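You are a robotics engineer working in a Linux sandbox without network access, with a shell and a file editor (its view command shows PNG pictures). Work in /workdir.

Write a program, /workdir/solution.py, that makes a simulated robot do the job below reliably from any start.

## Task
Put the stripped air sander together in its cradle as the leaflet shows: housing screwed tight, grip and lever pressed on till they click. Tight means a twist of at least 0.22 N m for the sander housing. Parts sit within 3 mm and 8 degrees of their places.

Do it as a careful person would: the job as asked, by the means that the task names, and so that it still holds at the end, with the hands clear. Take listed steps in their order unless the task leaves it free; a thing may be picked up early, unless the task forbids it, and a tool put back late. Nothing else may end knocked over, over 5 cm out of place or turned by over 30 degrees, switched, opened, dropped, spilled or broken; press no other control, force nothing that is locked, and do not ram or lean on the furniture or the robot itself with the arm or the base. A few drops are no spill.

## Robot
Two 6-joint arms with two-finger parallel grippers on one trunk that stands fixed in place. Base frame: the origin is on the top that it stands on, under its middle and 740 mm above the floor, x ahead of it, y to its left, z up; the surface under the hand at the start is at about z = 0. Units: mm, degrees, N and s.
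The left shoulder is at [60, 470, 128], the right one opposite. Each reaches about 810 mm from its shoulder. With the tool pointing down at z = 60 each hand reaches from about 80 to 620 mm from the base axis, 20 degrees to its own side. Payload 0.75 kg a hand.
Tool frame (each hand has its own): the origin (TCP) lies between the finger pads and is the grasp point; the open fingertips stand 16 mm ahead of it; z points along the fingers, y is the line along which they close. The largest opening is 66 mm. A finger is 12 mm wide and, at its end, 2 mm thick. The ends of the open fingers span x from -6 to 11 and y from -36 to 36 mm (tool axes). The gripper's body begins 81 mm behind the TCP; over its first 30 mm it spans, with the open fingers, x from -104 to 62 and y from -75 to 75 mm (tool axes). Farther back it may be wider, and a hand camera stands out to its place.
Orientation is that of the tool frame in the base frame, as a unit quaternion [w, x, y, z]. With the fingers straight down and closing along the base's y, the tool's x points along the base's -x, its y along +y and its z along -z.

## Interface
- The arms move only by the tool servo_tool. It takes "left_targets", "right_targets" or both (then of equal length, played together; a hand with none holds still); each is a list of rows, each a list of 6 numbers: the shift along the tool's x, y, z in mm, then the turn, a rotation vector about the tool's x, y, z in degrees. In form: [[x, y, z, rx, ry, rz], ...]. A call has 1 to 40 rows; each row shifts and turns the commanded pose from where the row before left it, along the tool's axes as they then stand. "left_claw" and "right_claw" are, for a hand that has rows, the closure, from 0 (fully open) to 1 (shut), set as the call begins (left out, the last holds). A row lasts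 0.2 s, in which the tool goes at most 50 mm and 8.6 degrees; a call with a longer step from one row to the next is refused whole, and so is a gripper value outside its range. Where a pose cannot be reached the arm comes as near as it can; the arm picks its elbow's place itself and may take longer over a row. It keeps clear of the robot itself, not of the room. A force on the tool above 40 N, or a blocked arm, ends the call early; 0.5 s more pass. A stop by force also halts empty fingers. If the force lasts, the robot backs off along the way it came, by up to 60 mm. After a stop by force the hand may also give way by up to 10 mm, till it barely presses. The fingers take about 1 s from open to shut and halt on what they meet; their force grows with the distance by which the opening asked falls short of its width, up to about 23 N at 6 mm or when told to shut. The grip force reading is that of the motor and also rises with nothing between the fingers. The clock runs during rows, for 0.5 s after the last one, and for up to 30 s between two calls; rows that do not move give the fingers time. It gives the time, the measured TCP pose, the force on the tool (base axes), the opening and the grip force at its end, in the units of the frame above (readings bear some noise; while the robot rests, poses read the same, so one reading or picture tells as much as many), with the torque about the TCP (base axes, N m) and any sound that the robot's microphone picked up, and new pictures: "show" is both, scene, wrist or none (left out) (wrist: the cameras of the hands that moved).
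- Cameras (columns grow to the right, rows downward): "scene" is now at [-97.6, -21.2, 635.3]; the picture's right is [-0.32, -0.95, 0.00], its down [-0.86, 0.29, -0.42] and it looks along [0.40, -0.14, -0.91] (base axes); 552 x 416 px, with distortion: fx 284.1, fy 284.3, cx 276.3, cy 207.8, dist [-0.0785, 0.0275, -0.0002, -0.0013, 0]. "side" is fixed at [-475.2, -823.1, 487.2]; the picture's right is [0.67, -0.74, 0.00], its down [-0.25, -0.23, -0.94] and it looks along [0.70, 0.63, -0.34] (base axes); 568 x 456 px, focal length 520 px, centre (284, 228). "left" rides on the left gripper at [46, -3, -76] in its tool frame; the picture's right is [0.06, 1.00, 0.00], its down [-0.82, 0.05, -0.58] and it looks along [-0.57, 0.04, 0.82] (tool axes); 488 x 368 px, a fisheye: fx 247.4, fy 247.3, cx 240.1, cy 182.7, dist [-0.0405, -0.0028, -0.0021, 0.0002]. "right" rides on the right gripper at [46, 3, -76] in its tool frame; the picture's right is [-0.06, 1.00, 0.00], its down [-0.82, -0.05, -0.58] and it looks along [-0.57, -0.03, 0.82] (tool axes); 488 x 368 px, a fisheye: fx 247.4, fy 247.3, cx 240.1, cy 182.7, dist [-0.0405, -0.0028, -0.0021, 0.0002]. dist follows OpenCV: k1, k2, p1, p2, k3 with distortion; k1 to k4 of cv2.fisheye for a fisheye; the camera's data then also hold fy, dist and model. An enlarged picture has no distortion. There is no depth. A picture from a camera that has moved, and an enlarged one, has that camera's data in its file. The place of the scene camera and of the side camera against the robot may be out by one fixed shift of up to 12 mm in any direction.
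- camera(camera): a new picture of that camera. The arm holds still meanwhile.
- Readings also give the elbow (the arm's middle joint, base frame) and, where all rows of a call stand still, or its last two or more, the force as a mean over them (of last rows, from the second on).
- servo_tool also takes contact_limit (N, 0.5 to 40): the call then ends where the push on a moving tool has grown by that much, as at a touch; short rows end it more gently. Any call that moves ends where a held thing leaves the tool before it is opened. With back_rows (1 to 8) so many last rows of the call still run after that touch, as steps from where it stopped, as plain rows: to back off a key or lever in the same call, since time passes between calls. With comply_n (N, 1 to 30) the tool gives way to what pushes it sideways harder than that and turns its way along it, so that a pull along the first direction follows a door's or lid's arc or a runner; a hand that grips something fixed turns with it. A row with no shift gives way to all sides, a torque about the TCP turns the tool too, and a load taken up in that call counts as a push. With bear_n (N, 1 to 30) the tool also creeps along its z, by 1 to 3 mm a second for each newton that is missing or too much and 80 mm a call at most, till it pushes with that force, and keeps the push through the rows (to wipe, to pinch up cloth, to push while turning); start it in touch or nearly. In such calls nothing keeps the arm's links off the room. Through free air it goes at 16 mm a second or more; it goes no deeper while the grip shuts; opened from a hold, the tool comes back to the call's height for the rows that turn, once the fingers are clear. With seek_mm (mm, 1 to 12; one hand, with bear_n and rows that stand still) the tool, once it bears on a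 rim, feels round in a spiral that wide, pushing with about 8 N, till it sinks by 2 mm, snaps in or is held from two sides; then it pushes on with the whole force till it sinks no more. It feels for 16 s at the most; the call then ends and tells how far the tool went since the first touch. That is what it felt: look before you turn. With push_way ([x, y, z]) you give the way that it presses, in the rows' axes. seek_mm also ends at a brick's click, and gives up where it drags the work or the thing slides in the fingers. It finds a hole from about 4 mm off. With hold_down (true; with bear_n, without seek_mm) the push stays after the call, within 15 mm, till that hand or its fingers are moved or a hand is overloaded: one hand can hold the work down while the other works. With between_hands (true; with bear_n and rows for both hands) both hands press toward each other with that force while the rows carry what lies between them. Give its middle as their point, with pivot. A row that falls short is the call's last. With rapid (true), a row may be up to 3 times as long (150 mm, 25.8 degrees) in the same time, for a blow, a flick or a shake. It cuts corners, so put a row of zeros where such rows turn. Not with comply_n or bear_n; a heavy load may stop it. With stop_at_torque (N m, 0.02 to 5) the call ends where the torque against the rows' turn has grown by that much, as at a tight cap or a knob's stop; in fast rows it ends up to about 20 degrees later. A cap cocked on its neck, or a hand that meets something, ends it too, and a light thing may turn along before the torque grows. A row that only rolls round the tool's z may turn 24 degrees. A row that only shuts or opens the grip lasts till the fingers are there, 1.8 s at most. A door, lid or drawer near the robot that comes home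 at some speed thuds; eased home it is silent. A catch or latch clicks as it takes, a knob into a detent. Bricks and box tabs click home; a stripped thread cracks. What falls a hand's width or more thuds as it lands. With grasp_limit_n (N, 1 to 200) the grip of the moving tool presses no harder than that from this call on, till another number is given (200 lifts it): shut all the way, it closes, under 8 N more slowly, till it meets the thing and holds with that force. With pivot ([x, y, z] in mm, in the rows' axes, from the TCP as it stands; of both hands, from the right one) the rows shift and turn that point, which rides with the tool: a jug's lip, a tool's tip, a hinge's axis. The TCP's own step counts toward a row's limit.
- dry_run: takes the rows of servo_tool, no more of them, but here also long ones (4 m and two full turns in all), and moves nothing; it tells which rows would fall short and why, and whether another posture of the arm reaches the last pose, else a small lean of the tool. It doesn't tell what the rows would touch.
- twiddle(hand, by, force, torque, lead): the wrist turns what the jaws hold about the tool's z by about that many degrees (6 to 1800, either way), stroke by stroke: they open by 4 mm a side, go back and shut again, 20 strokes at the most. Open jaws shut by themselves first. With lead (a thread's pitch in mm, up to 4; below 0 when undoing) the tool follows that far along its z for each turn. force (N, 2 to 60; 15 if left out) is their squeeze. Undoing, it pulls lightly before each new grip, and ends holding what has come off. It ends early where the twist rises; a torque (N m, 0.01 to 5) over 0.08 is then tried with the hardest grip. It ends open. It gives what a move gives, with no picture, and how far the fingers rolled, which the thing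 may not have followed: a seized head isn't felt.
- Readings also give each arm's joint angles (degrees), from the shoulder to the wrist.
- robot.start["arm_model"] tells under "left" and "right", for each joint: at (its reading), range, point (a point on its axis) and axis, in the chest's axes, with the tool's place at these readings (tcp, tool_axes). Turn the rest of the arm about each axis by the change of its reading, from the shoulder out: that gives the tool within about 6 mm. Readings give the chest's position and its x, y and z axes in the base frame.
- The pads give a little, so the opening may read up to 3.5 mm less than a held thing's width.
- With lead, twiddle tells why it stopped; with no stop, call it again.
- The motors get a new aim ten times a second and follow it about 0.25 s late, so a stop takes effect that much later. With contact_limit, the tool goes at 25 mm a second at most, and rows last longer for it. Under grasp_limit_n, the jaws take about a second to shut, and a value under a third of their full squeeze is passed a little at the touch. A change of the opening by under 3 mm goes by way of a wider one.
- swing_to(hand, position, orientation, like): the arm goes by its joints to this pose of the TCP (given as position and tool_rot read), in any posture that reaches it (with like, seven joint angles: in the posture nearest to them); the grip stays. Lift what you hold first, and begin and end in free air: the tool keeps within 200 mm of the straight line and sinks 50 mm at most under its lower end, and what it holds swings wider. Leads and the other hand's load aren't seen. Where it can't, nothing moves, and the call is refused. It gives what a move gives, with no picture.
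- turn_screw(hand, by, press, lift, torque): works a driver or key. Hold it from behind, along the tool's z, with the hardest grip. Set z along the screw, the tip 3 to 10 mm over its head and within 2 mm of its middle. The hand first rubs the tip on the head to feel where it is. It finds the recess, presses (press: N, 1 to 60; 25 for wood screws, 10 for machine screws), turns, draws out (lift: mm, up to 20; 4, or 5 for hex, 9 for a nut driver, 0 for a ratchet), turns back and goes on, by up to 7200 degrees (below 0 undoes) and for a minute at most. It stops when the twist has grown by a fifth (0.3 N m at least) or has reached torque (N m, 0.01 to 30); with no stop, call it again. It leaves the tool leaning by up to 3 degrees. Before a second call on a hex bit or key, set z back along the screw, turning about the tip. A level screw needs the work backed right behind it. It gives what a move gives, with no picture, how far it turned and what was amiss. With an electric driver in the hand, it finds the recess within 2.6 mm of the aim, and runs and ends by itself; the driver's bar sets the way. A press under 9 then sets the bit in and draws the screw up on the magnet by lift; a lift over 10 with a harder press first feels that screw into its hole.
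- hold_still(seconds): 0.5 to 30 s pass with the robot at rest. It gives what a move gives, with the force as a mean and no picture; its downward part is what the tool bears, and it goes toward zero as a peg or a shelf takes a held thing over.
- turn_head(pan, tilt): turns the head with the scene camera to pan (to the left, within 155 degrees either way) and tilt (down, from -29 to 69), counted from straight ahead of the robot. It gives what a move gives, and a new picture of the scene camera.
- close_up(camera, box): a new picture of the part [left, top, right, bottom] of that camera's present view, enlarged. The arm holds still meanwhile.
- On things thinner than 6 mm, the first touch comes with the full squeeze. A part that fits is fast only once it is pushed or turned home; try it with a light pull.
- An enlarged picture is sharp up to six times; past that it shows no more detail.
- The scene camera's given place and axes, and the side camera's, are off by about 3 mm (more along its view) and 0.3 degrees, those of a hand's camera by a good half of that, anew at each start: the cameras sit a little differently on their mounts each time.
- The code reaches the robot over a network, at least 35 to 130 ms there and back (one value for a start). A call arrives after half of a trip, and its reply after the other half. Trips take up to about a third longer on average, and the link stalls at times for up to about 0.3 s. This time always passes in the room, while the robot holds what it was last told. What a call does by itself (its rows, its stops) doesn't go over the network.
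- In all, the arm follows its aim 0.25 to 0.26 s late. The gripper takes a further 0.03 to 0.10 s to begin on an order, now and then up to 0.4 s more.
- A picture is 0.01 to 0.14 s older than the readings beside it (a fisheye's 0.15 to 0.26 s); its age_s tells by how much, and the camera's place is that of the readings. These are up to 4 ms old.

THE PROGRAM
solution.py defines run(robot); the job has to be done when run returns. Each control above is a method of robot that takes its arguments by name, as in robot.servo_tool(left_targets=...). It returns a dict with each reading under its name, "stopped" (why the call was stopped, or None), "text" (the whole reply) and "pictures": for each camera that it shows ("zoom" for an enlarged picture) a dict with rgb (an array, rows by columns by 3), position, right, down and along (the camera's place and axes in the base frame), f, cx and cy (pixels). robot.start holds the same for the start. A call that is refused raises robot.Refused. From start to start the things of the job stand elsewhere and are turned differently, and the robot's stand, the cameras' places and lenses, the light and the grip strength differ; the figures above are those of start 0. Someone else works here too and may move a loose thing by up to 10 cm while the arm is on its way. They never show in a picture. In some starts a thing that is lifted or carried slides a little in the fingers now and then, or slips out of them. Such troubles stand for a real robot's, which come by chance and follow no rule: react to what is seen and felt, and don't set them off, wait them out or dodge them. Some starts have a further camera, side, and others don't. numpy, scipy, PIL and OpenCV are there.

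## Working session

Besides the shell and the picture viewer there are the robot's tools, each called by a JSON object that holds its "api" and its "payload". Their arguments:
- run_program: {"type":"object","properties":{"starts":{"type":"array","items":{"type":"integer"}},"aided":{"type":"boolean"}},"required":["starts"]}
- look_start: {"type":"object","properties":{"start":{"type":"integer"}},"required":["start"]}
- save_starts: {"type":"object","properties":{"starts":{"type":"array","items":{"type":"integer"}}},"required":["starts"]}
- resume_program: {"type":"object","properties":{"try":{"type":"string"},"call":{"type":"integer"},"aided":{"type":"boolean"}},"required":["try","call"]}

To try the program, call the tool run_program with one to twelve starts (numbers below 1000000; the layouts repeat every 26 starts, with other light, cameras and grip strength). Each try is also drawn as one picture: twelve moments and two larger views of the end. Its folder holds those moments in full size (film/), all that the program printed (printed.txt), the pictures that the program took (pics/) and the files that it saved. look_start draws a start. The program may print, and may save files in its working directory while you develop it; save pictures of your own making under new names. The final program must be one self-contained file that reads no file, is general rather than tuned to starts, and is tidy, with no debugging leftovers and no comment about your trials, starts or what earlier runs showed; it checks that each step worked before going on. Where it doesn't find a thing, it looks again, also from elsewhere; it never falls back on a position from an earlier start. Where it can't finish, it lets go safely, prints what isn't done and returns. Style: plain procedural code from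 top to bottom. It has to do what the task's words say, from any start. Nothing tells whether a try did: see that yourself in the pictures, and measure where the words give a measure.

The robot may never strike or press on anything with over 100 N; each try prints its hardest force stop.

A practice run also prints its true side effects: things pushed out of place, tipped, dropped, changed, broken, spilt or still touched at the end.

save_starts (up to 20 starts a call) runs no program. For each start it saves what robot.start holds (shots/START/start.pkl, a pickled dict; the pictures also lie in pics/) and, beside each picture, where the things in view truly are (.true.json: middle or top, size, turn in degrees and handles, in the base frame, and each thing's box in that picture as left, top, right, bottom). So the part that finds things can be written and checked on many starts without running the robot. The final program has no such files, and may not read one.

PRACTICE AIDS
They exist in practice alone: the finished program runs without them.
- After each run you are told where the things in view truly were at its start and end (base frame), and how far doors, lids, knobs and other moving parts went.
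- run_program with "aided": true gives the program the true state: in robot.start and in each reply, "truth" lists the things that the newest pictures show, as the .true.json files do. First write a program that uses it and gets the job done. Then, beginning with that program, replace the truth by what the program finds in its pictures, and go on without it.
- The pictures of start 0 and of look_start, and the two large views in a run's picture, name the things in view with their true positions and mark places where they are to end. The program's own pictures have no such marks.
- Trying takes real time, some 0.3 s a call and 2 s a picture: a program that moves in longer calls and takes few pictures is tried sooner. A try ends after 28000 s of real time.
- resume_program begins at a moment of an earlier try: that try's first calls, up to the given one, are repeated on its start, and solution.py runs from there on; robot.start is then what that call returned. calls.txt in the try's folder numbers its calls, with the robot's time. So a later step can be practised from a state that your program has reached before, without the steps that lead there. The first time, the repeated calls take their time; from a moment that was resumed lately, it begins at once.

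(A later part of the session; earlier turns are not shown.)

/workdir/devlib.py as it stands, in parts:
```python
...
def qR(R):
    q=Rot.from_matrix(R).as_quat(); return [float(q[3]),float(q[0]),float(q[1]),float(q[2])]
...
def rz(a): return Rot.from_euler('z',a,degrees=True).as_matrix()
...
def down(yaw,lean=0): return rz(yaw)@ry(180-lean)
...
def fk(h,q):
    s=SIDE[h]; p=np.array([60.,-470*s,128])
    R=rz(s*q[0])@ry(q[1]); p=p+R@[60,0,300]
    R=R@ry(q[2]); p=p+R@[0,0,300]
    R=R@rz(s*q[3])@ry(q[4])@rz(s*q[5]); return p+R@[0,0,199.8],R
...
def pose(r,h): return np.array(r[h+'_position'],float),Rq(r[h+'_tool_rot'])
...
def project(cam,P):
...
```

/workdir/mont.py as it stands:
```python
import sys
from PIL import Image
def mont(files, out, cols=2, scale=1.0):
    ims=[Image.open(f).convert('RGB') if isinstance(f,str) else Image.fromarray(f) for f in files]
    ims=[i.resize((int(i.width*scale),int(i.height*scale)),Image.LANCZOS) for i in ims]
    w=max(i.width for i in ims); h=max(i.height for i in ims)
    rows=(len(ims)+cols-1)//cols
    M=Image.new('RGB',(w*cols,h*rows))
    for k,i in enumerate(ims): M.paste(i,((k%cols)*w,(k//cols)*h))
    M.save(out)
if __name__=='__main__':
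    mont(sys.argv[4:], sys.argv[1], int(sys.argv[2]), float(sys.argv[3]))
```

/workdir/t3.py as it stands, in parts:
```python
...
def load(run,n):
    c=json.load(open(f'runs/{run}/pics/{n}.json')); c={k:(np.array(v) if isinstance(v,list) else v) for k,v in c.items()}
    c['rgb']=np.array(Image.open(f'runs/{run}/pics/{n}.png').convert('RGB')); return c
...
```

```bash
cd /workdir; python3 - <<'E'
import pickle,numpy as np
from mont import mont
L=pickle.load(open('runs/006_start0/log.pkl','rb'))
ims=[];tags=[]
for tag,h,cmd,r in L:
    c=r['pictures'].get('zoom') or r['pictures'].get(h) or r['pictures'].get('scene')
    if c is None: continue
    tags.append(tag); ims.append(c['rgb'])
print(tags)
sel=[i for i,t in enumerate(tags) if t[:2] in('F0','F2','F5','V0','V1')]
mont([ims[i] for i in sel][:12],'tmp/a.png',4,.9)
sel=[i for i,t in enumerate(tags) if t[0] in 'HL']
mont([ims[i] for i in sel][:16],'tmp/b.png',4,.9)
E
```

```text
['sf0', 'sf1', 'F0', 'F0a', 'F0b', 'F1', 'F1a', 'F1b', 'F2', 'F2a', 'F2b', 'F3', 'F3a', 'F3b', 'F4', 'F4a', 'F4b', 'F5', 'F5a', 'F5b', 'F6', 'F6a', 'F6b', 'V0', 'V0a', 'V0b', 'V1', 'V1a', 'V1b', 'V2', 'V2a', 'V2b', 'H0', 'H0a', 'H1', 'H1a', 'H2', 'H2a', 'L0', 'L0a', 'L1', 'L1a', 'L2', 'L2a', 'L3', 'L3a']
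```

View /workdir/tmp/a.png

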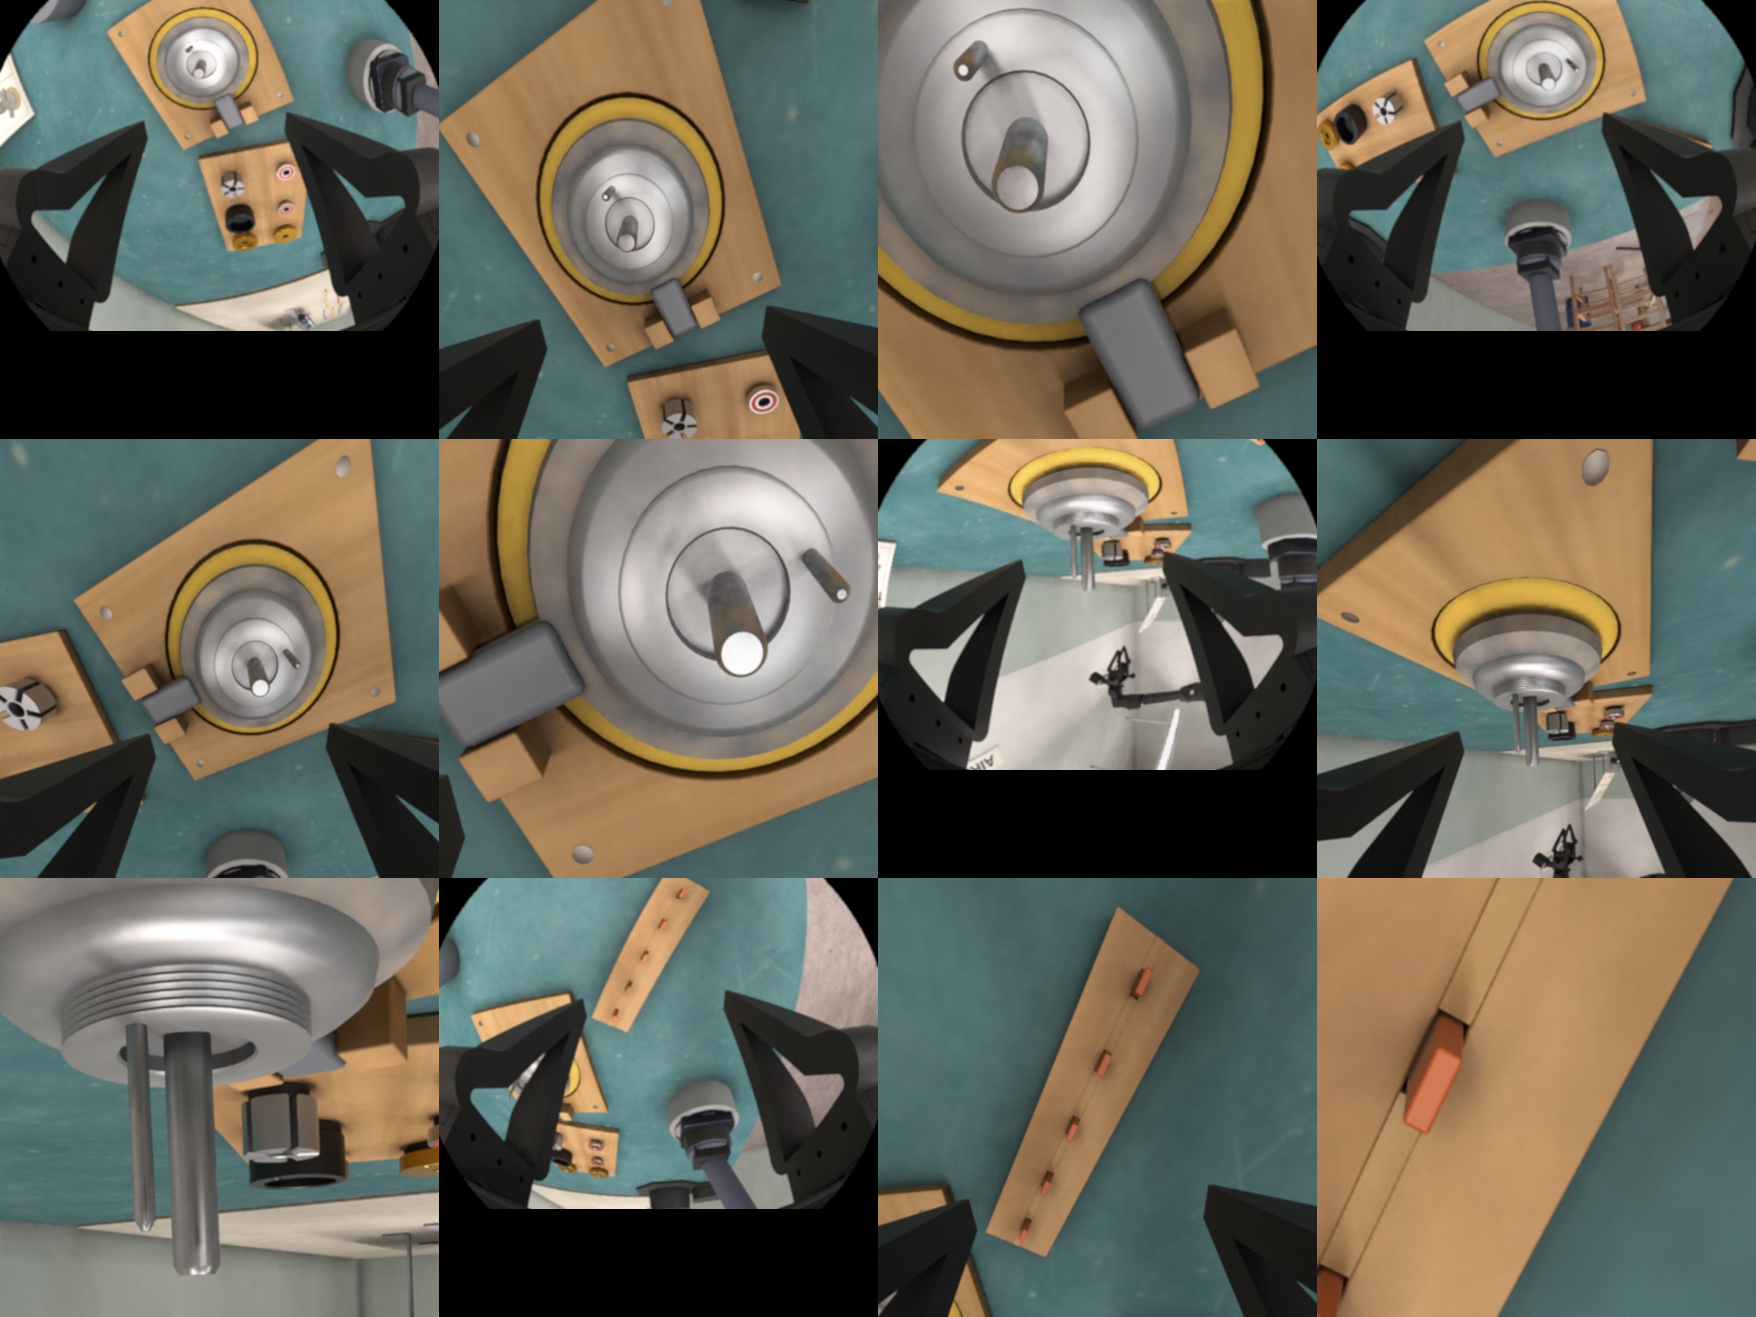

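View /workdir/tmp/b.png

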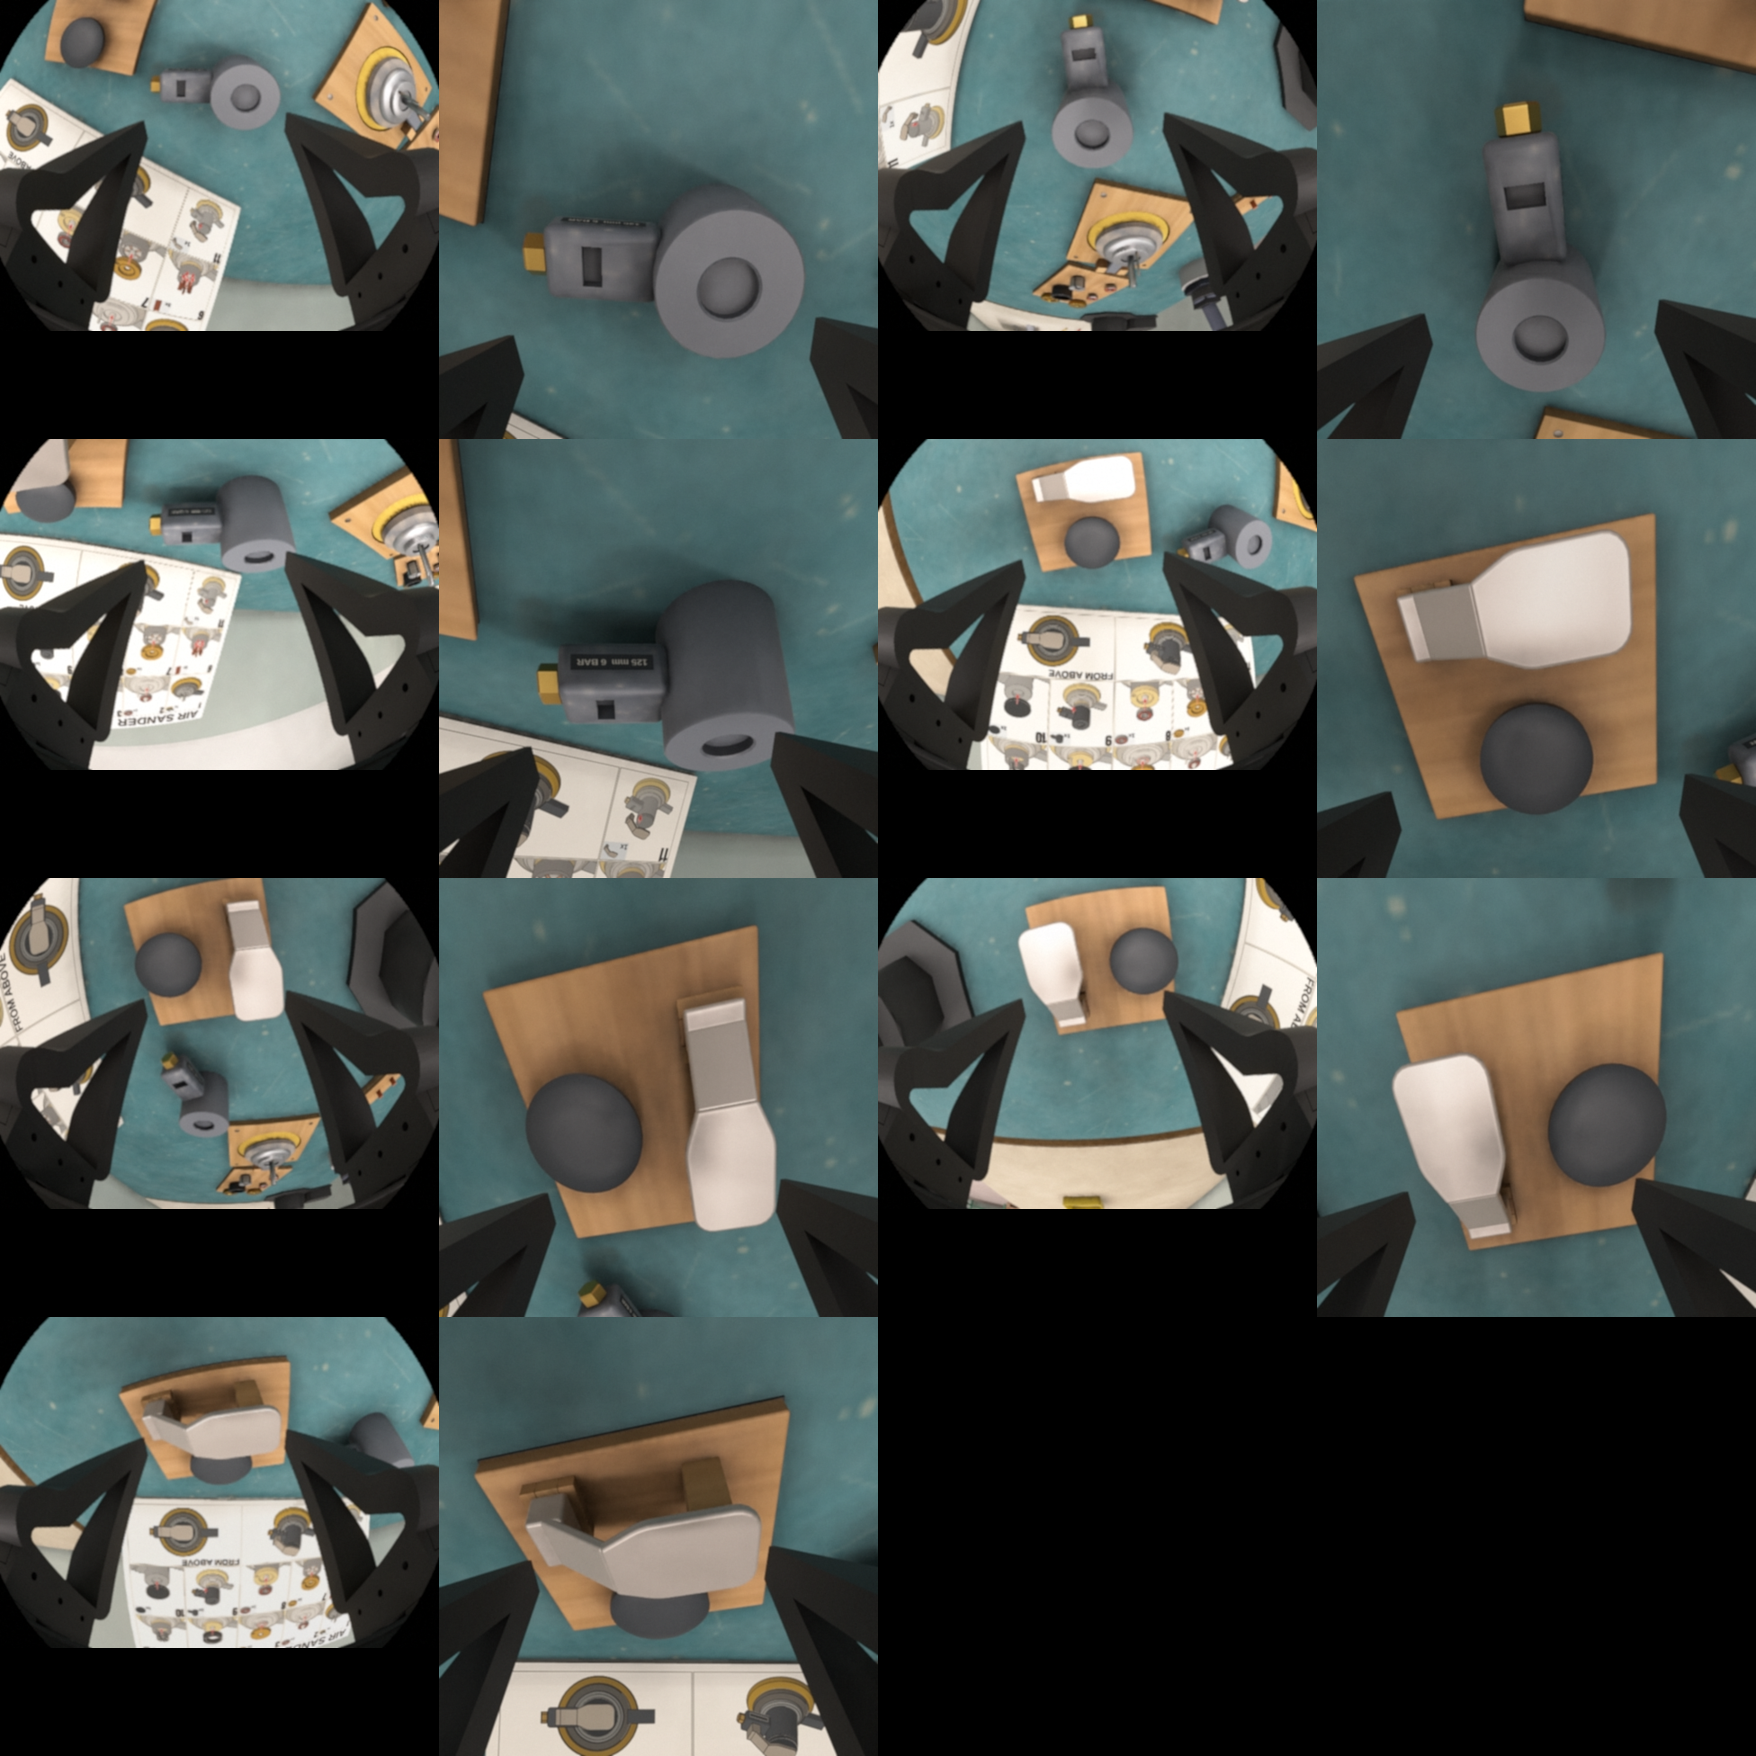

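```bash
cd /workdir; python3 - <<'E'
import pickle,json,numpy as np
from mont import mont
ims=[]
for s in range(13):
    S=pickle.load(open(f'shots/{s}/start.pkl','rb'))
    ims.append(S['pictures']['scene']['rgb'])
    t=json.load(open(f'shots/{s}/pics/000_scene.true.json'))['things']
    print(s,S['head pan, tilt'],np.round(S['pictures']['scene']['position']),round(S['pictures']['scene']['f']),S['left_position'],S['right_position'],list(S['pictures']))
    print('   ',[(x['name'][:8],x['centre'][:2],x['yaw']) for x in t if x['name'] in('sander foot','sander housing','lever rest','vane holder','leaflet','motor cylinder')])
mont(ims[:12],'tmp/a.png',4,.85)
print(S.keys())
E
```

```text
0 [-18.8, 64.9] [-98. -21. 635.] 284 [396.9, 470.1, 293.8] [330.8, -411.6, 301.3] ['scene', 'right', 'left', 'side']
    [('motor cy', [283.0, 145.0], -80.0), ('sander h', [336.0, -309.0], -68.0), ('lever re', [310.0, -461.0], -84.0), ('leaflet', [550.0, -410.0], -100.0), ('sander f', [220.0, -87.0], -90.0), ('vane hol', [60.0, -225.0], -122.0)]
1 [-15.1, 56.3] [-85. -20. 646.] 265 [394.6, 471.3, 202.1] [358.1, -479.8, 309.1] ['scene', 'right', 'left', 'side']
    [('motor cy', [340.0, 170.0], -52.0), ('sander h', [358.0, -322.0], -59.0), ('lever re', [274.0, -484.0], -88.0), ('leaflet', [593.0, -390.0], -104.0), ('vane hol', [93.0, -295.0], -86.0)]
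2 [-7.3, 60.3] [-88.  -9. 641.] 252 [395.3, 468.9, 249.0] [364.2, -383.9, 255.5] ['scene', 'right', 'left', 'side']
    [('motor cy', [337.0, 165.0], -76.0), ('sander h', [397.0, -249.0], -112.0), ('lever re', [375.0, -454.0], -78.0), ('leaflet', [583.0, -495.0], -83.0)]
3 [-11.6, 58.2] [-86. -15. 644.] 306 [345.3, 70.9, 219.5] [307.8, -282.9, 246.7] ['scene', 'right', 'left', 'side']
    [('motor cy', [331.0, 183.0], -71.0), ('sander h', [329.0, -290.0], -94.0), ('sander f', [270.0, -37.0], -90.0)]
4 [-6.1, 60.0] [-88.  -8. 641.] 260 [396.2, 471.1, 265.0] [316.0, -274.1, 272.1] ['scene', 'right', 'left', 'side']
    [('motor cy', [349.0, 230.0], -55.0), ('sander h', [313.0, -280.0], -84.0), ('vane hol', [171.0, -258.0], -96.0), ('leaflet', [513.0, -427.0], -98.0)]
5 [-9.0, 52.7] [-79. -13. 651.] 280 [395.7, 471.5, 249.2] [354.6, -355.5, 256.3] ['scene', 'right', 'left', 'side']
    [('motor cy', [339.0, 161.0], -85.0), ('sander h', [361.0, -199.0], -75.0), ('vane hol', [249.0, -279.0], -110.0), ('leaflet', [528.0, -495.0], -89.0)]
6 [-5.7, 56.5] [-83.  -8. 646.] 283 [286.2, 23.7, 219.1] [308.4, -283.2, 327.8] ['scene', 'right', 'left', 'side']
    [('motor cy', [339.0, 242.0], -66.0), ('sander h', [324.0, -268.0], -90.0), ('sander f', [270.0, -38.0], -90.0)]
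7 [-9.7, 60.8] [-89. -12. 640.] 301 [284.7, 46.0, 262.9] [304.3, -287.6, 345.8] ['scene', 'right', 'left', 'side']
    [('motor cy', [351.0, 226.0], -66.0), ('sander h', [345.0, -280.0], -73.0), ('sander f', [270.0, -38.0], -90.0)]
8 [-16.1, 68.8] [-102.  -17.  631.] 222 [396.1, 468.5, 268.4] [363.0, -458.2, 275.3] ['scene', 'right', 'left', 'side']
    [('motor cy', [193.0, 196.0], -52.0), ('sander h', [357.0, -234.0], -92.0), ('leaflet', [546.0, -435.0], -88.0), ('lever re', [312.0, -499.0], -78.0), ('vane hol', [94.0, -235.0], -101.0)]
9 [-13.1, 68.8] [-101.  -14.  631.] 230 [287.4, 7.6, 219.0] [312.7, -278.1, 323.4] ['scene', 'right', 'left', 'side']
    [('motor cy', [259.0, 232.0], -53.0), ('sander h', [288.0, -230.0], -80.0), ('sander f', [270.0, -38.0], -90.0)]
10 [-5.2, 60.0] [-88.  -7. 641.] 304 [287.4, 1.2, 218.6] [374.8, -342.6, 253.1] ['scene', 'right', 'left', 'side']
    [('motor cy', [285.0, 210.0], -83.0), ('sander h', [375.0, -270.0], -81.0), ('sander f', [270.0, -38.0], -90.0), ('lever re', [356.0, -438.0], -80.0)]
11 [-14.0, 57.4] [-86. -18. 644.] 274 [396.2, 471.6, 276.0] [272.6, -349.5, 283.0] ['scene', 'right', 'left', 'side']
    [('motor cy', [360.0, 153.0], -73.0), ('sander h', [360.0, -258.0], -101.0), ('vane hol', [135.0, -302.0], -127.0), ('lever re', [366.0, -481.0], -88.0)]
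12 [-9.2, 68.4] [-100.  -10.  631.] 258 [348.1, 52.9, 218.9] [303.7, -288.1, 322.5] ['scene', 'right', 'left', 'side']
    [('motor cy', [238.0, 200.0], -59.0), ('sander h', [325.0, -218.0], -62.0), ('sander f', [270.0, -38.0], -90.0)]
dict_keys(['stopped', 'text', 'time_s', 'left_position', 'left_tool_rot', 'left_force', 'left_moment', 'left_finger_gap', 'left_grasp_force', 'left_joint angles', 'left_elbow', 'right_position', 'right_tool_rot', 'right_force', 'right_moment', 'right_finger_gap', 'right_grasp_force', 'right_joint angles', 'right_elbow', 'chest position', 'chest axes', 'head pan, tilt', 'pictures', 'arm_model'])
```

View /workdir/tmp/a.png

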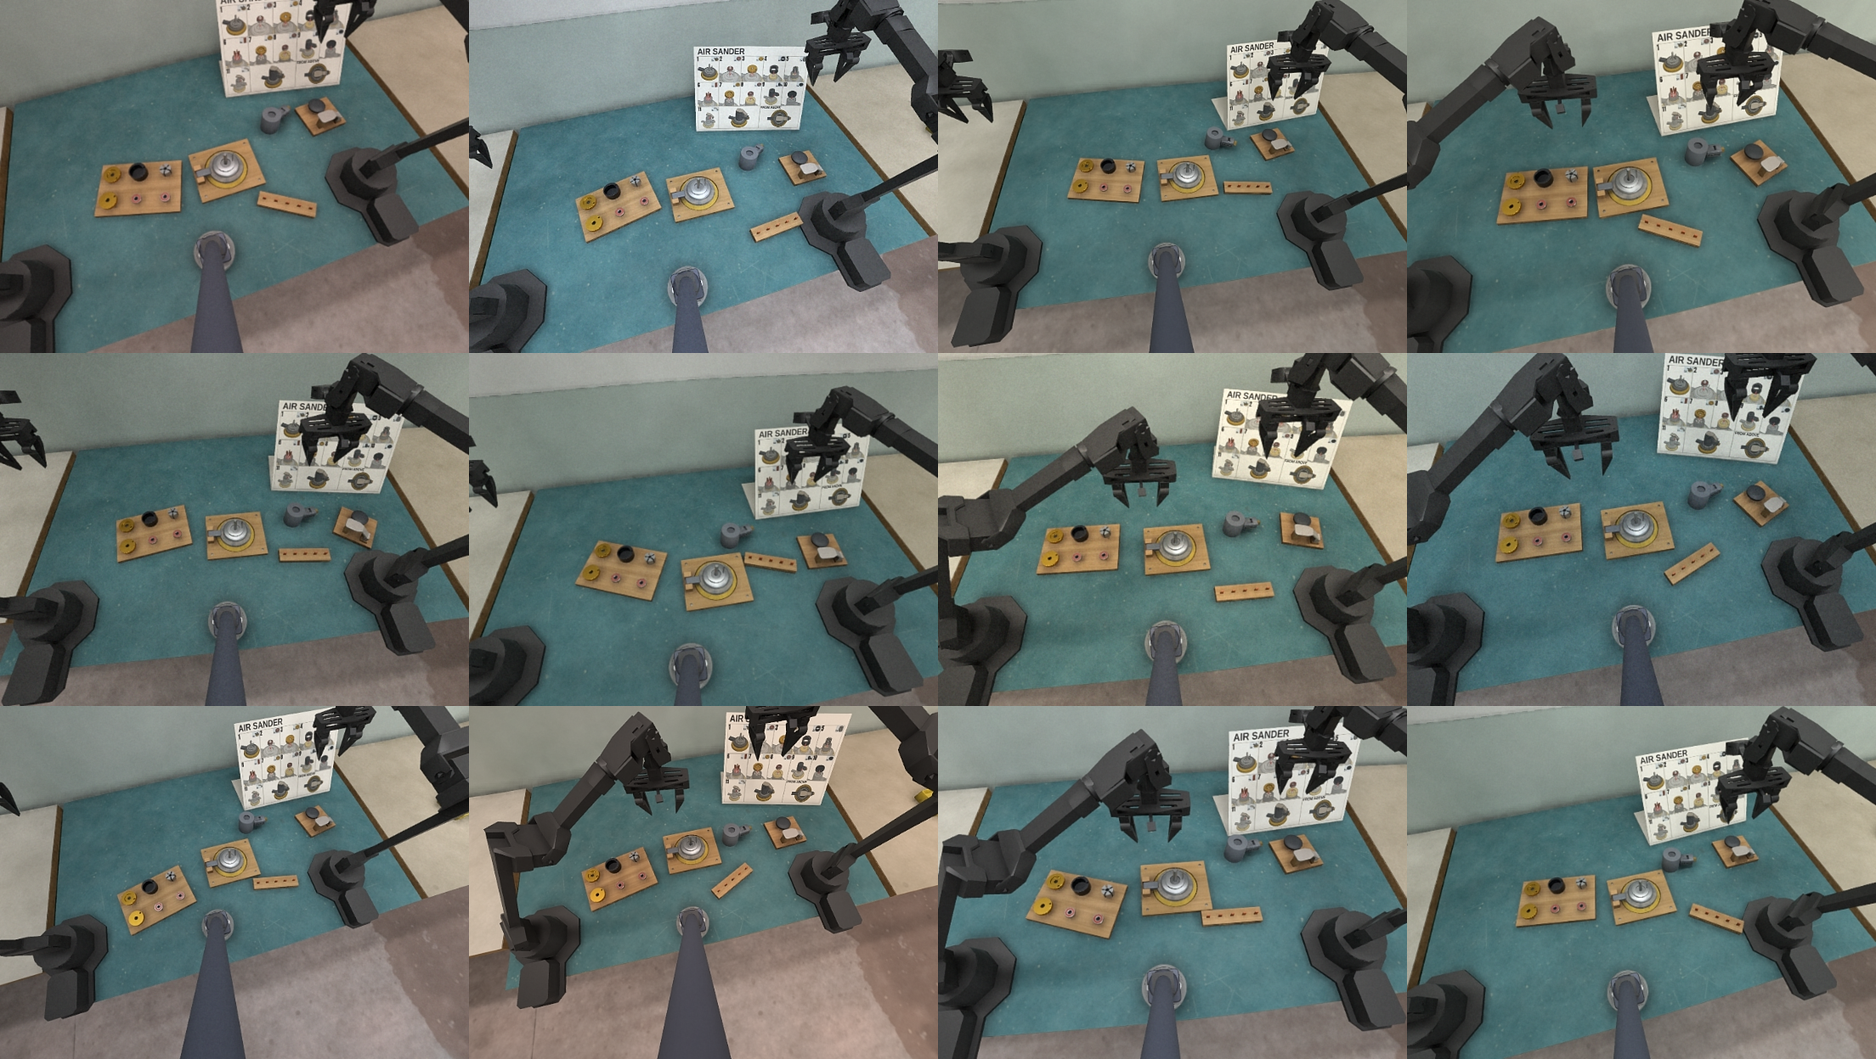

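```bash
cd /workdir; python3 - <<'E'
from devlib import *
L=pickle.load(open('runs/010_start0/log.pkl','rb'))
for h in('left','right'):
  print(h)
  last=None;rows={}
  for tag,cmd,r in L:
    p,R=pose(r,h); pc,Rc=fk(h,cmd[h]); A=rz(62 if h=='right' else -61)
    if tag!='pre':
        w=np.array(eval(tag[:tag.index(']')+1])); d=A.T@(p-last)
        rows.setdefault(tag,[]).append((d@w,np.linalg.norm(d-(d@w)*w)))
    last=p
  for k,v in rows.items(): print(k,np.array(v)[:,0].round(1),np.array(v)[:,1].round(1))
print(L[3][2]['text'])
S=pickle.load(open('shots/0/start.pkl','rb')); print(S['arm_model']['left'])
E
```

```text
left
[0, 0, -1.0] 0.2 [1.2 1.1 0.2 0.1 0.2 0.  0.2 2.1 0.1 0.1] [0.3 0.1 0.1 0.1 0.  0.2 0.6 0.9 0.  0.1]
[0, 0, -1.0] 0.5 [0.1 0.  0.2 1.3 0.1 0.  2.7 0.2 0.1 0.1] [0.  0.4 0.  0.3 0.  0.6 0.7 0.1 0.  0.1]
[0, 0, -1.0] 1.0 [1.6 0.  0.6 2.1 0.6 0.1 1.  2.  0.  1.6] [0.  0.2 0.4 0.4 0.1 0.4 0.2 0.1 0.1 0.1]
[0, 0, -1.0] 8x0.1 [1.2 0.4 1.2 0.5 0.3 0.2 0.4] [0.1 0.2 0.4 0.2 0.1 0.  0.4]
[0, 0, -1.0] 8x0.25 [2.1 1.7 2.6 2.5 2.  2.3 1.9] [0.1 0.3 0.3 0.1 0.5 0.2 0.4]
[0, 0, -1.0] 8x0.5 [5.1 1.8 5.7 3.7 3.3 4.2 2.3] [0.4 0.1 0.9 0.3 0.1 0.7 0.4]
[0, 1.0, 0] 0.2 [ 0.2  0.4  0.   0.   1.2  0.1 -0.   0.1  0.   0.2] [1.6 0.1 0.2 0.1 0.2 0.1 0.1 0.1 0.1 0.1]
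[0, 1.0, 0] 0.5 [1.  0.2 0.1 0.1 0.8 0.1 0.9 0.1 0.1 1. ] [0.1 0.1 0.  0.  0.1 0.  0.1 0.  0.1 0. ]
[0, 1.0, 0] 1.0 [ 1.4  0.2  0.6  1.4  0.4  2.2  0.4  1.1  1.4 -0. ] [0.1 0.  0.4 0.1 0.  0.2 0.  0.2 0.2 0.1]
[0, 1.0, 0] 8x0.1 [1.9 2.1 0.1 1.  0.4 0.7 0.5] [0.5 0.2 0.2 0.3 0.2 0.1 0.1]
[0, 1.0, 0] 8x0.25 [1.7 1.  1.9 2.1 1.3 1.4 1.2] [0.4 0.3 0.1 0.1 0.1 0.2 0.2]
[0, 1.0, 0] 8x0.5 [5.4 2.8 3.9 4.7 3.4 3.8 4.1] [0.7 0.6 0.9 0.7 1.1 0.3 0.2]
[1.0, 0, 0] 0.2 [0.8 0.1 0.1 0.2 0.1 0.3 0.1 0.4 0.2 0.6] [0.2 0.1 0.1 0.1 0.1 0.2 0.1 0.5 0.2 0.4]
[1.0, 0, 0] 0.5 [0.3 0.4 0.1 0.5 1.1 0.5 0.2 1.1 0.4 0.4] [0.2 0.4 0.1 0.5 0.5 0.2 0.1 0.6 0.5 0.6]
[1.0, 0, 0] 1.0 [1.3 1.5 1.2 1.2 1.  0.2 0.8 1.3 1.2 0.3] [0.4 0.6 0.2 0.4 0.4 0.5 0.5 0.7 0.2 0.2]
[1.0, 0, 0] 8x0.1 [1.3 0.8 0.9 0.8 0.2 1.5 1.7] [0.3 1.  1.  0.4 0.2 0.4 0.5]
[1.0, 0, 0] 8x0.25 [0.2 1.7 2.5 1.2 2.  1.7 2.6] [1.  0.4 0.2 1.5 0.4 0.9 0.4]
[1.0, 0, 0] 8x0.5 [3.9 3.8 4.9 4.1 4.6 4.1 5. ] [0.6 0.9 0.3 0.3 0.8 1.1 0.5]
right
[0, 0, -1.0] 0.2 [0.1 0.2 0.1 0.1 0.1 0.1 0.2 1.1 0.1 0.2] [0.  0.  0.1 0.  0.1 0.1 0.1 0.3 0.4 0. ]
[0, 0, -1.0] 0.5 [1.5 0.1 0.3 0.2 0.1 0.2 0.7 0.2 1.1 0.2] [0.2 0.1 0.1 0.1 0.4 0.1 0.6 0.  0.6 0. ]
[0, 0, -1.0] 1.0 [0.4 1.2 1.6 1.7 0.1 0.5 2.3 0.2 0.8 0.6] [0.6 0.5 0.1 0.6 0.4 0.4 0.6 0.1 0.3 0.2]
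[0, 0, -1.0] 8x0.1 [1.3 1.6 0.3 0.2 1.5 0.9 0.8] [0.2 0.  0.1 0.2 0.4 0.2 0.6]
[0, 0, -1.0] 8x0.25 [1.7 1.1 0.7 1.8 2.1 1.6 0.8] [0.7 0.3 0.3 0.  0.3 0.3 0.3]
[0, 0, -1.0] 8x0.5 [5.2 2.3 4.8 3.7 4.3 3.8 4.9] [0.7 0.7 0.2 0.3 0.9 0.7 0.6]
[0, 1.0, 0] 0.2 [ 0.   0.4 -0.2  0.   1.2  0.   0.1  0.9  0.   0.2] [0.1 0.5 0.2 0.1 0.5 0.1 0.  0.1 0.  0.1]
[0, 1.0, 0] 0.5 [1.4 0.1 0.2 0.  1.  0.2 0.  1.3 0.  0. ] [0.1 0.1 0.1 0.1 0.4 0.2 0.  0.3 0.1 0.1]
[0, 1.0, 0] 1.0 [1.  1.5 0.9 1.2 0.9 1.  1.2 0.  1.6 1.3] [0.3 0.1 0.2 0.1 0.3 0.1 0.1 0.1 0.4 0.3]
[0, 1.0, 0] 8x0.1 [0.1 0.9 0.7 0.7 1.7 0.1 0.7] [0.3 0.4 0.1 0.3 0.2 0.5 0. ]
[0, 1.0, 0] 8x0.25 [2.2 1.5 1.3 1.4 1.5 1.1 2.4] [0.4 0.1 0.1 0.2 0.2 0.2 0.1]
[0, 1.0, 0] 8x0.5 [4.3 3.9 3.2 4.  4.5 4.1 3.3] [0.4 0.1 1.1 0.4 0.6 2.2 1.5]
[1.0, 0, 0] 0.2 [0.6 0.2 0.1 0.3 1.  0.1 0.1 0.  0.1 0.1] [0.5 0.5 0.1 0.3 0.6 0.1 0.  0.1 0.1 0. ]
[1.0, 0, 0] 0.5 [0.4 0.5 0.  0.1 1.7 0.4 0.1 0.2 1.  0.1] [0.9 0.4 0.8 0.1 0.6 0.4 0.1 0.2 0.2 0.2]
[1.0, 0, 0] 1.0 [1.5 0.4 1.6 0.3 1.7 0.1 0.6 1.4 0.1 1.9] [0.6 0.5 0.6 0.5 0.4 0.1 0.2 0.5 0.1 0.7]
[1.0, 0, 0] 8x0.1 [1.2 0.6 1.3 0.9 0.4 0.4 1.7] [0.3 0.2 0.3 0.4 0.3 1.  0.3]
[1.0, 0, 0] 8x0.25 [1.5 1.3 1.5 1.9 1.6 1.  2.2] [0.3 0.3 0.2 0.3 0.8 1.2 0.8]
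[1.0, 0, 0] 8x0.5 [3.9 4.  4.2 4.1 4.2 3.3 4.3] [1.8 1.1 0.2 0.1 0.4 0.7 1.1]
time_s: 7.6
left_position: [310.7, 50.2, 221.4]
left_tool_rot: [0.127, 0.5, 0.853, -0.073]
left_force: [1.7, -1.7, 2.1]
left_moment: [0.0, 0.05, 0.0]
left_finger_gap: 65.9
left_grasp_force: 0.0
left_joint angles: [59.0, 14.1, 0.0, 74.3, 0.4, 74.7, -1.9]
left_elbow: [126.9, 358.1, 404.1]
right_position: [230.4, -170.7, 226.7]
right_tool_rot: [-0.005, -0.512, 0.859, -0.003]
right_force: [-0.2, 0.1, 1.8]
right_moment: [-0.09, 0.0, -0.03]
right_finger_gap: 65.9
right_grasp_force: 0.1
right_joint angles: [60.4, -2.4, 0.0, 93.2, -0.1, 90.0, -1.2]
right_elbow: [83.0, -429.0, 430.0]
left joints allow a turn about the tool's z of: [170.0, -170.0]
right joints allow a turn about the tool's z of: [170.0, -170.0]
chest position: [0.0, 0.1, 128.1]
chest axes: [[1.0, 0.0, 0.0], [0.0, 1.0, 0.0], [0.0, 0.0, 1.0]]
head pan, tilt: [-18.8, 64.9]
{'at': [0.03, -2.33, 0.0, 80.15, -0.04, 103.3, -0.1], 'range': [[-175.0, 175.0], [-104.0, 70.0], [0.0, 0.0], [2.0, 178.0], [-175.0, 175.0], [-105.0, 126.0], [-175.0, 175.0]], 'point': [[60.0, 470.0, -48.0], [60.0, 470.0, 0.0], [60.0, 470.0, 0.0], [107.3, 470.0, 302.2], [302.8, 469.9, 344.4], [400.6, 469.8, 365.5], [398.5, 469.9, 260.8]], 'axis': [[0.0, 0.0, -1.0], [0.0005, 1.0, 0.0], [0.0, 0.0, 0.0], [0.0005, 1.0, 0.0], [-0.9775, 0.0005, -0.2109], [0.0004, 1.0, 0.0007], [0.0196, -0.0007, 0.9998]], 'slides': [False, False, False, False, False, False, False], 'tcp': [396.7, 470.0, 165.8], 'tool_axes': [[-0.9998, 0.0012, 0.0188], [0.0013, 1.0, 0.0007], [-0.0188, 0.0007, -0.9998]]}
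```

```bash
cd /workdir; cat start0/pics/000_left.json; echo; cat > body.py <<'E'
def run(robot):
    LOG=[]
    def sw(h,p,R): return robot.swing_to(hand=h,position=[float(x) for x in p],orientation=qR(R))
    def zoomat(cam,c,P,half,tag):
        u=project(c,P); H,W=c['rgb'].shape[:2]
        b=[int(max(0,u[0]-half)),int(max(0,u[1]-half)),int(min(W,u[0]+half)),int(min(H,u[1]+half))]
        r=robot.close_up(camera=cam,box=b); LOG.append((tag,r)); Image.fromarray(r['pictures']['zoom']['rgb']).save(tag+'.png')
    sw('right',[250,-200,200],down(55))
    sw('left',[300,350,200],down(-30))
    for g in (0,.4,.7,1):
        robot.servo_tool(left_targets=[[0]*6]*6,right_targets=[[0]*6]*6,left_claw=g,right_claw=g)
        for h in('left','right'):
            r=robot.camera(camera=h); LOG.append((f'{h}{g}',r))
            r=robot.close_up(camera=h,box=[140,60,340,260] if g<.5 else [190,90,290,190]); LOG.append((f'{h}{g}z',r))
    # right camera looks at the left gripper from its side
    for k,(yaw,g) in enumerate(((0,1),(-90,1),(-90,.5))):
        robot.servo_tool(left_targets=[[0]*6]*6,right_targets=[[0]*6]*6,left_claw=g,right_claw=0)
        sw('left',[300,100,250],down(yaw))
        r=sw('right',[300,-30,235],down(90,55))
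        r=robot.camera(camera='right'); LOG.append((f's{k}',r)); c=r['pictures']['right']; p,R=pose(r,'left')
        zoomat('right',c,p-10*R[:,2],50,f's{k}z')
    pickle.dump(LOG,open('log.pkl','wb'))
E
cat devlib.py body.py > solution.py
```

```text
{"position": [351.4, 467.4, 371.2], "right": [-0.0583, 0.9983, 0.0025], "down": [0.8275, 0.047, 0.5596], "along": [0.5584, 0.0348, -0.8288], "f": 247.4, "cx": 240.1, "cy": 182.7, "fy": 247.3, "dist": [-0.0405, -0.0028, -0.0021, 0.0002], "model": "fisheye", "age_s": 0.194}
```

{"api": "run_program", "payload": {"starts": [0]}}

```text
start 0: the program crashed; ended at 19 s after 26 calls; force stops 0; side effects: none; picture: runs/011_start0/film.png
truly, at the start (base frame, mm): ball bearing middle [185.0, 88.0, 22.0], turned -105.0 degrees; ball bearing middle [205.0, 165.0, 22.0], turned -105.0 degrees; bronze end plate middle [226.0, 242.0, 23.0], turned -75.0 degrees; motor cylinder middle [283.0, 145.0, 29.0], turned -80.0 degrees; slotted rotor middle [262.0, 67.0, 29.0], turned -95.0 degrees; bronze end plate middle [303.0, 222.0, 23.0], turned -145.0 degrees; rotor vane middle [94.0, -171.0, 21.0], turned -122.0 degrees; sander housing middle [336.0, -309.0, 32.0], turned -68.0 degrees; palm grip middle [340.0, -458.0, 24.0], turned -84.0 degrees; paddle lever middle [272.0, -464.0, 36.0], turned -84.0 degrees; lever rest middle [310.0, -461.0, 28.0], turned -84.0 degrees; leaflet middle [550.0, -410.0, 133.0], turned -100.0 degrees; sander foot middle [220.0, -87.0, 47.0], turned -90.0 degrees; vane holder middle [60.0, -225.0, 9.0], turned -122.0 degrees
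truly, at the end (base frame, mm): ball bearing middle [185.0, 88.0, 22.0], turned -105.0 degrees; ball bearing middle [205.0, 165.0, 22.0], turned -105.0 degrees; bronze end plate middle [226.0, 242.0, 23.0], turned -75.0 degrees; motor cylinder middle [283.0, 145.0, 29.0], turned -80.0 degrees; slotted rotor middle [262.0, 67.0, 29.0], turned -95.0 degrees; bronze end plate middle [303.0, 222.0, 23.0], turned -145.0 degrees; rotor vane middle [94.0, -171.0, 21.0], turned -122.0 degrees; sander housing middle [336.0, -309.0, 32.0], turned -68.0 degrees; palm grip middle [340.0, -458.0, 24.0], turned -84.0 degrees; paddle lever middle [272.0, -464.0, 36.0], turned -84.0 degrees; sander foot middle [220.0, -87.0, 47.0], turned -90.0 degrees; motor parts board middle [244.0, 155.0, 9.0], turned -105.0 degrees; vane holder middle [60.0, -225.0, 9.0], turned -122.0 degrees
Traceback (most recent call last):
  File "solution.py", line 80, in run
    r=robot.camera(camera='right'); LOG.append((f's{k}',r)); c=r['pictures']['right']; p,R=pose(r,'left')
                                                                                           ~~~~^^^^^^^^^^
  File "solution.py", line 31, in pose
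    def pose(r,h): return np.array(r[h+'_position'],float),Rq(r[h+'_tool_rot'])
                                   ~^^^^^^^^^^^^^^^
KeyError: 'left_position'
```

```bash
cd /workdir; python3 - <<'E'
s=open('body.py').read()
s=s.replace("""        r=sw('right',[300,-30,235],down(90,55))
        r=robot.camera(camera='right'); LOG.append((f's{k}',r)); c=r['pictures']['right']; p,R=pose(r,'left')""","""        r=sw('right',[300,-30,235],down(90,55)); LOG.append((f's{k}r',r)); p,R=pose(r,'left')
        r=robot.camera(camera='right'); LOG.append((f's{k}',r)); c=r['pictures']['right']""")
s=s.replace("""        robot.servo_tool(left_targets=[[0]*6]*6,right_targets=[[0]*6]*6,left_claw=g,right_claw=g)
""","""        LOG.append((f'g{g}',robot.servo_tool(left_targets=[[0]*6]*6,right_targets=[[0]*6]*6,left_claw=g,right_claw=g)))
""")
open('body.py','w').write(s)
E
cat devlib.py body.py > solution.py
```

```text
(no output)
```

{"api": "run_program", "payload": {"starts": [0]}}

```text
start 0: the program ran to its end; ended at 28 s after 37 calls; force stops 0; side effects: none; picture: runs/012_start0/film.png
truly, at the start (base frame, mm): ball bearing middle [185.0, 88.0, 22.0], turned -105.0 degrees; ball bearing middle [205.0, 165.0, 22.0], turned -105.0 degrees; bronze end plate middle [226.0, 242.0, 23.0], turned -75.0 degrees; motor cylinder middle [283.0, 145.0, 29.0], turned -80.0 degrees; slotted rotor middle [262.0, 67.0, 29.0], turned -95.0 degrees; bronze end plate middle [303.0, 222.0, 23.0], turned -145.0 degrees; rotor vane middle [94.0, -171.0, 21.0], turned -122.0 degrees; sander housing middle [336.0, -309.0, 32.0], turned -68.0 degrees; palm grip middle [340.0, -458.0, 24.0], turned -84.0 degrees; paddle lever middle [272.0, -464.0, 36.0], turned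 -84.0 degrees; lever rest middle [310.0, -461.0, 28.0], turned -84.0 degrees; leaflet middle [550.0, -410.0, 133.0], turned -100.0 degrees; sander foot middle [220.0, -87.0, 47.0], turned -90.0 degrees; vane holder middle [60.0, -225.0, 9.0], turned -122.0 degrees
truly, at the end (base frame, mm): ball bearing middle [185.0, 88.0, 22.0], turned -105.0 degrees; ball bearing middle [205.0, 165.0, 22.0], turned -105.0 degrees; bronze end plate middle [226.0, 242.0, 23.0], turned -75.0 degrees; motor cylinder middle [283.0, 145.0, 29.0], turned -80.0 degrees; slotted rotor middle [262.0, 67.0, 29.0], turned -95.0 degrees; bronze end plate middle [303.0, 222.0, 23.0], turned -145.0 degrees; rotor vane middle [94.0, -171.0, 21.0], turned -122.0 degrees; sander housing middle [336.0, -309.0, 32.0], turned -68.0 degrees; palm grip middle [340.0, -458.0, 24.0], turned -84.0 degrees; paddle lever middle [272.0, -464.0, 36.0], turned -84.0 degrees; sander foot middle [220.0, -87.0, 47.0], turned -90.0 degrees; motor parts board middle [244.0, 155.0, 9.0], turned -105.0 degrees; vane holder middle [60.0, -225.0, 9.0], turned -122.0 degrees
```

```bash
cd /workdir; python3 - <<'E'
import pickle,numpy as np
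from mont import mont
L=dict(pickle.load(open('runs/012_start0/log.pkl','rb')))
def pic(t):
    p=L[t]['pictures']; return list(p.values())[0]['rgb']
mont([pic(t) for t in ('left0z','left0.4z','left0.7z','left1z','s0','s0z','s1z','s2z')],'tmp/a.png',4,1)
for g in (0,.4,.7,1): print(g,[L[f'g{g}'][k] for k in('left_finger_gap','right_finger_gap','left_grasp_force','right_grasp_force')])
print(L['left0'].keys())
E
```

```text
0 [65.9, 65.9, 0.1, 0.1]
0.4 [40.0, 40.0, 0.0, 0.1]
0.7 [20.0, 20.0, 0.1, 0.0]
1 [0.0, 0.0, 18.5, 18.2]
dict_keys(['stopped', 'text', 'taken', 'pictures'])
```

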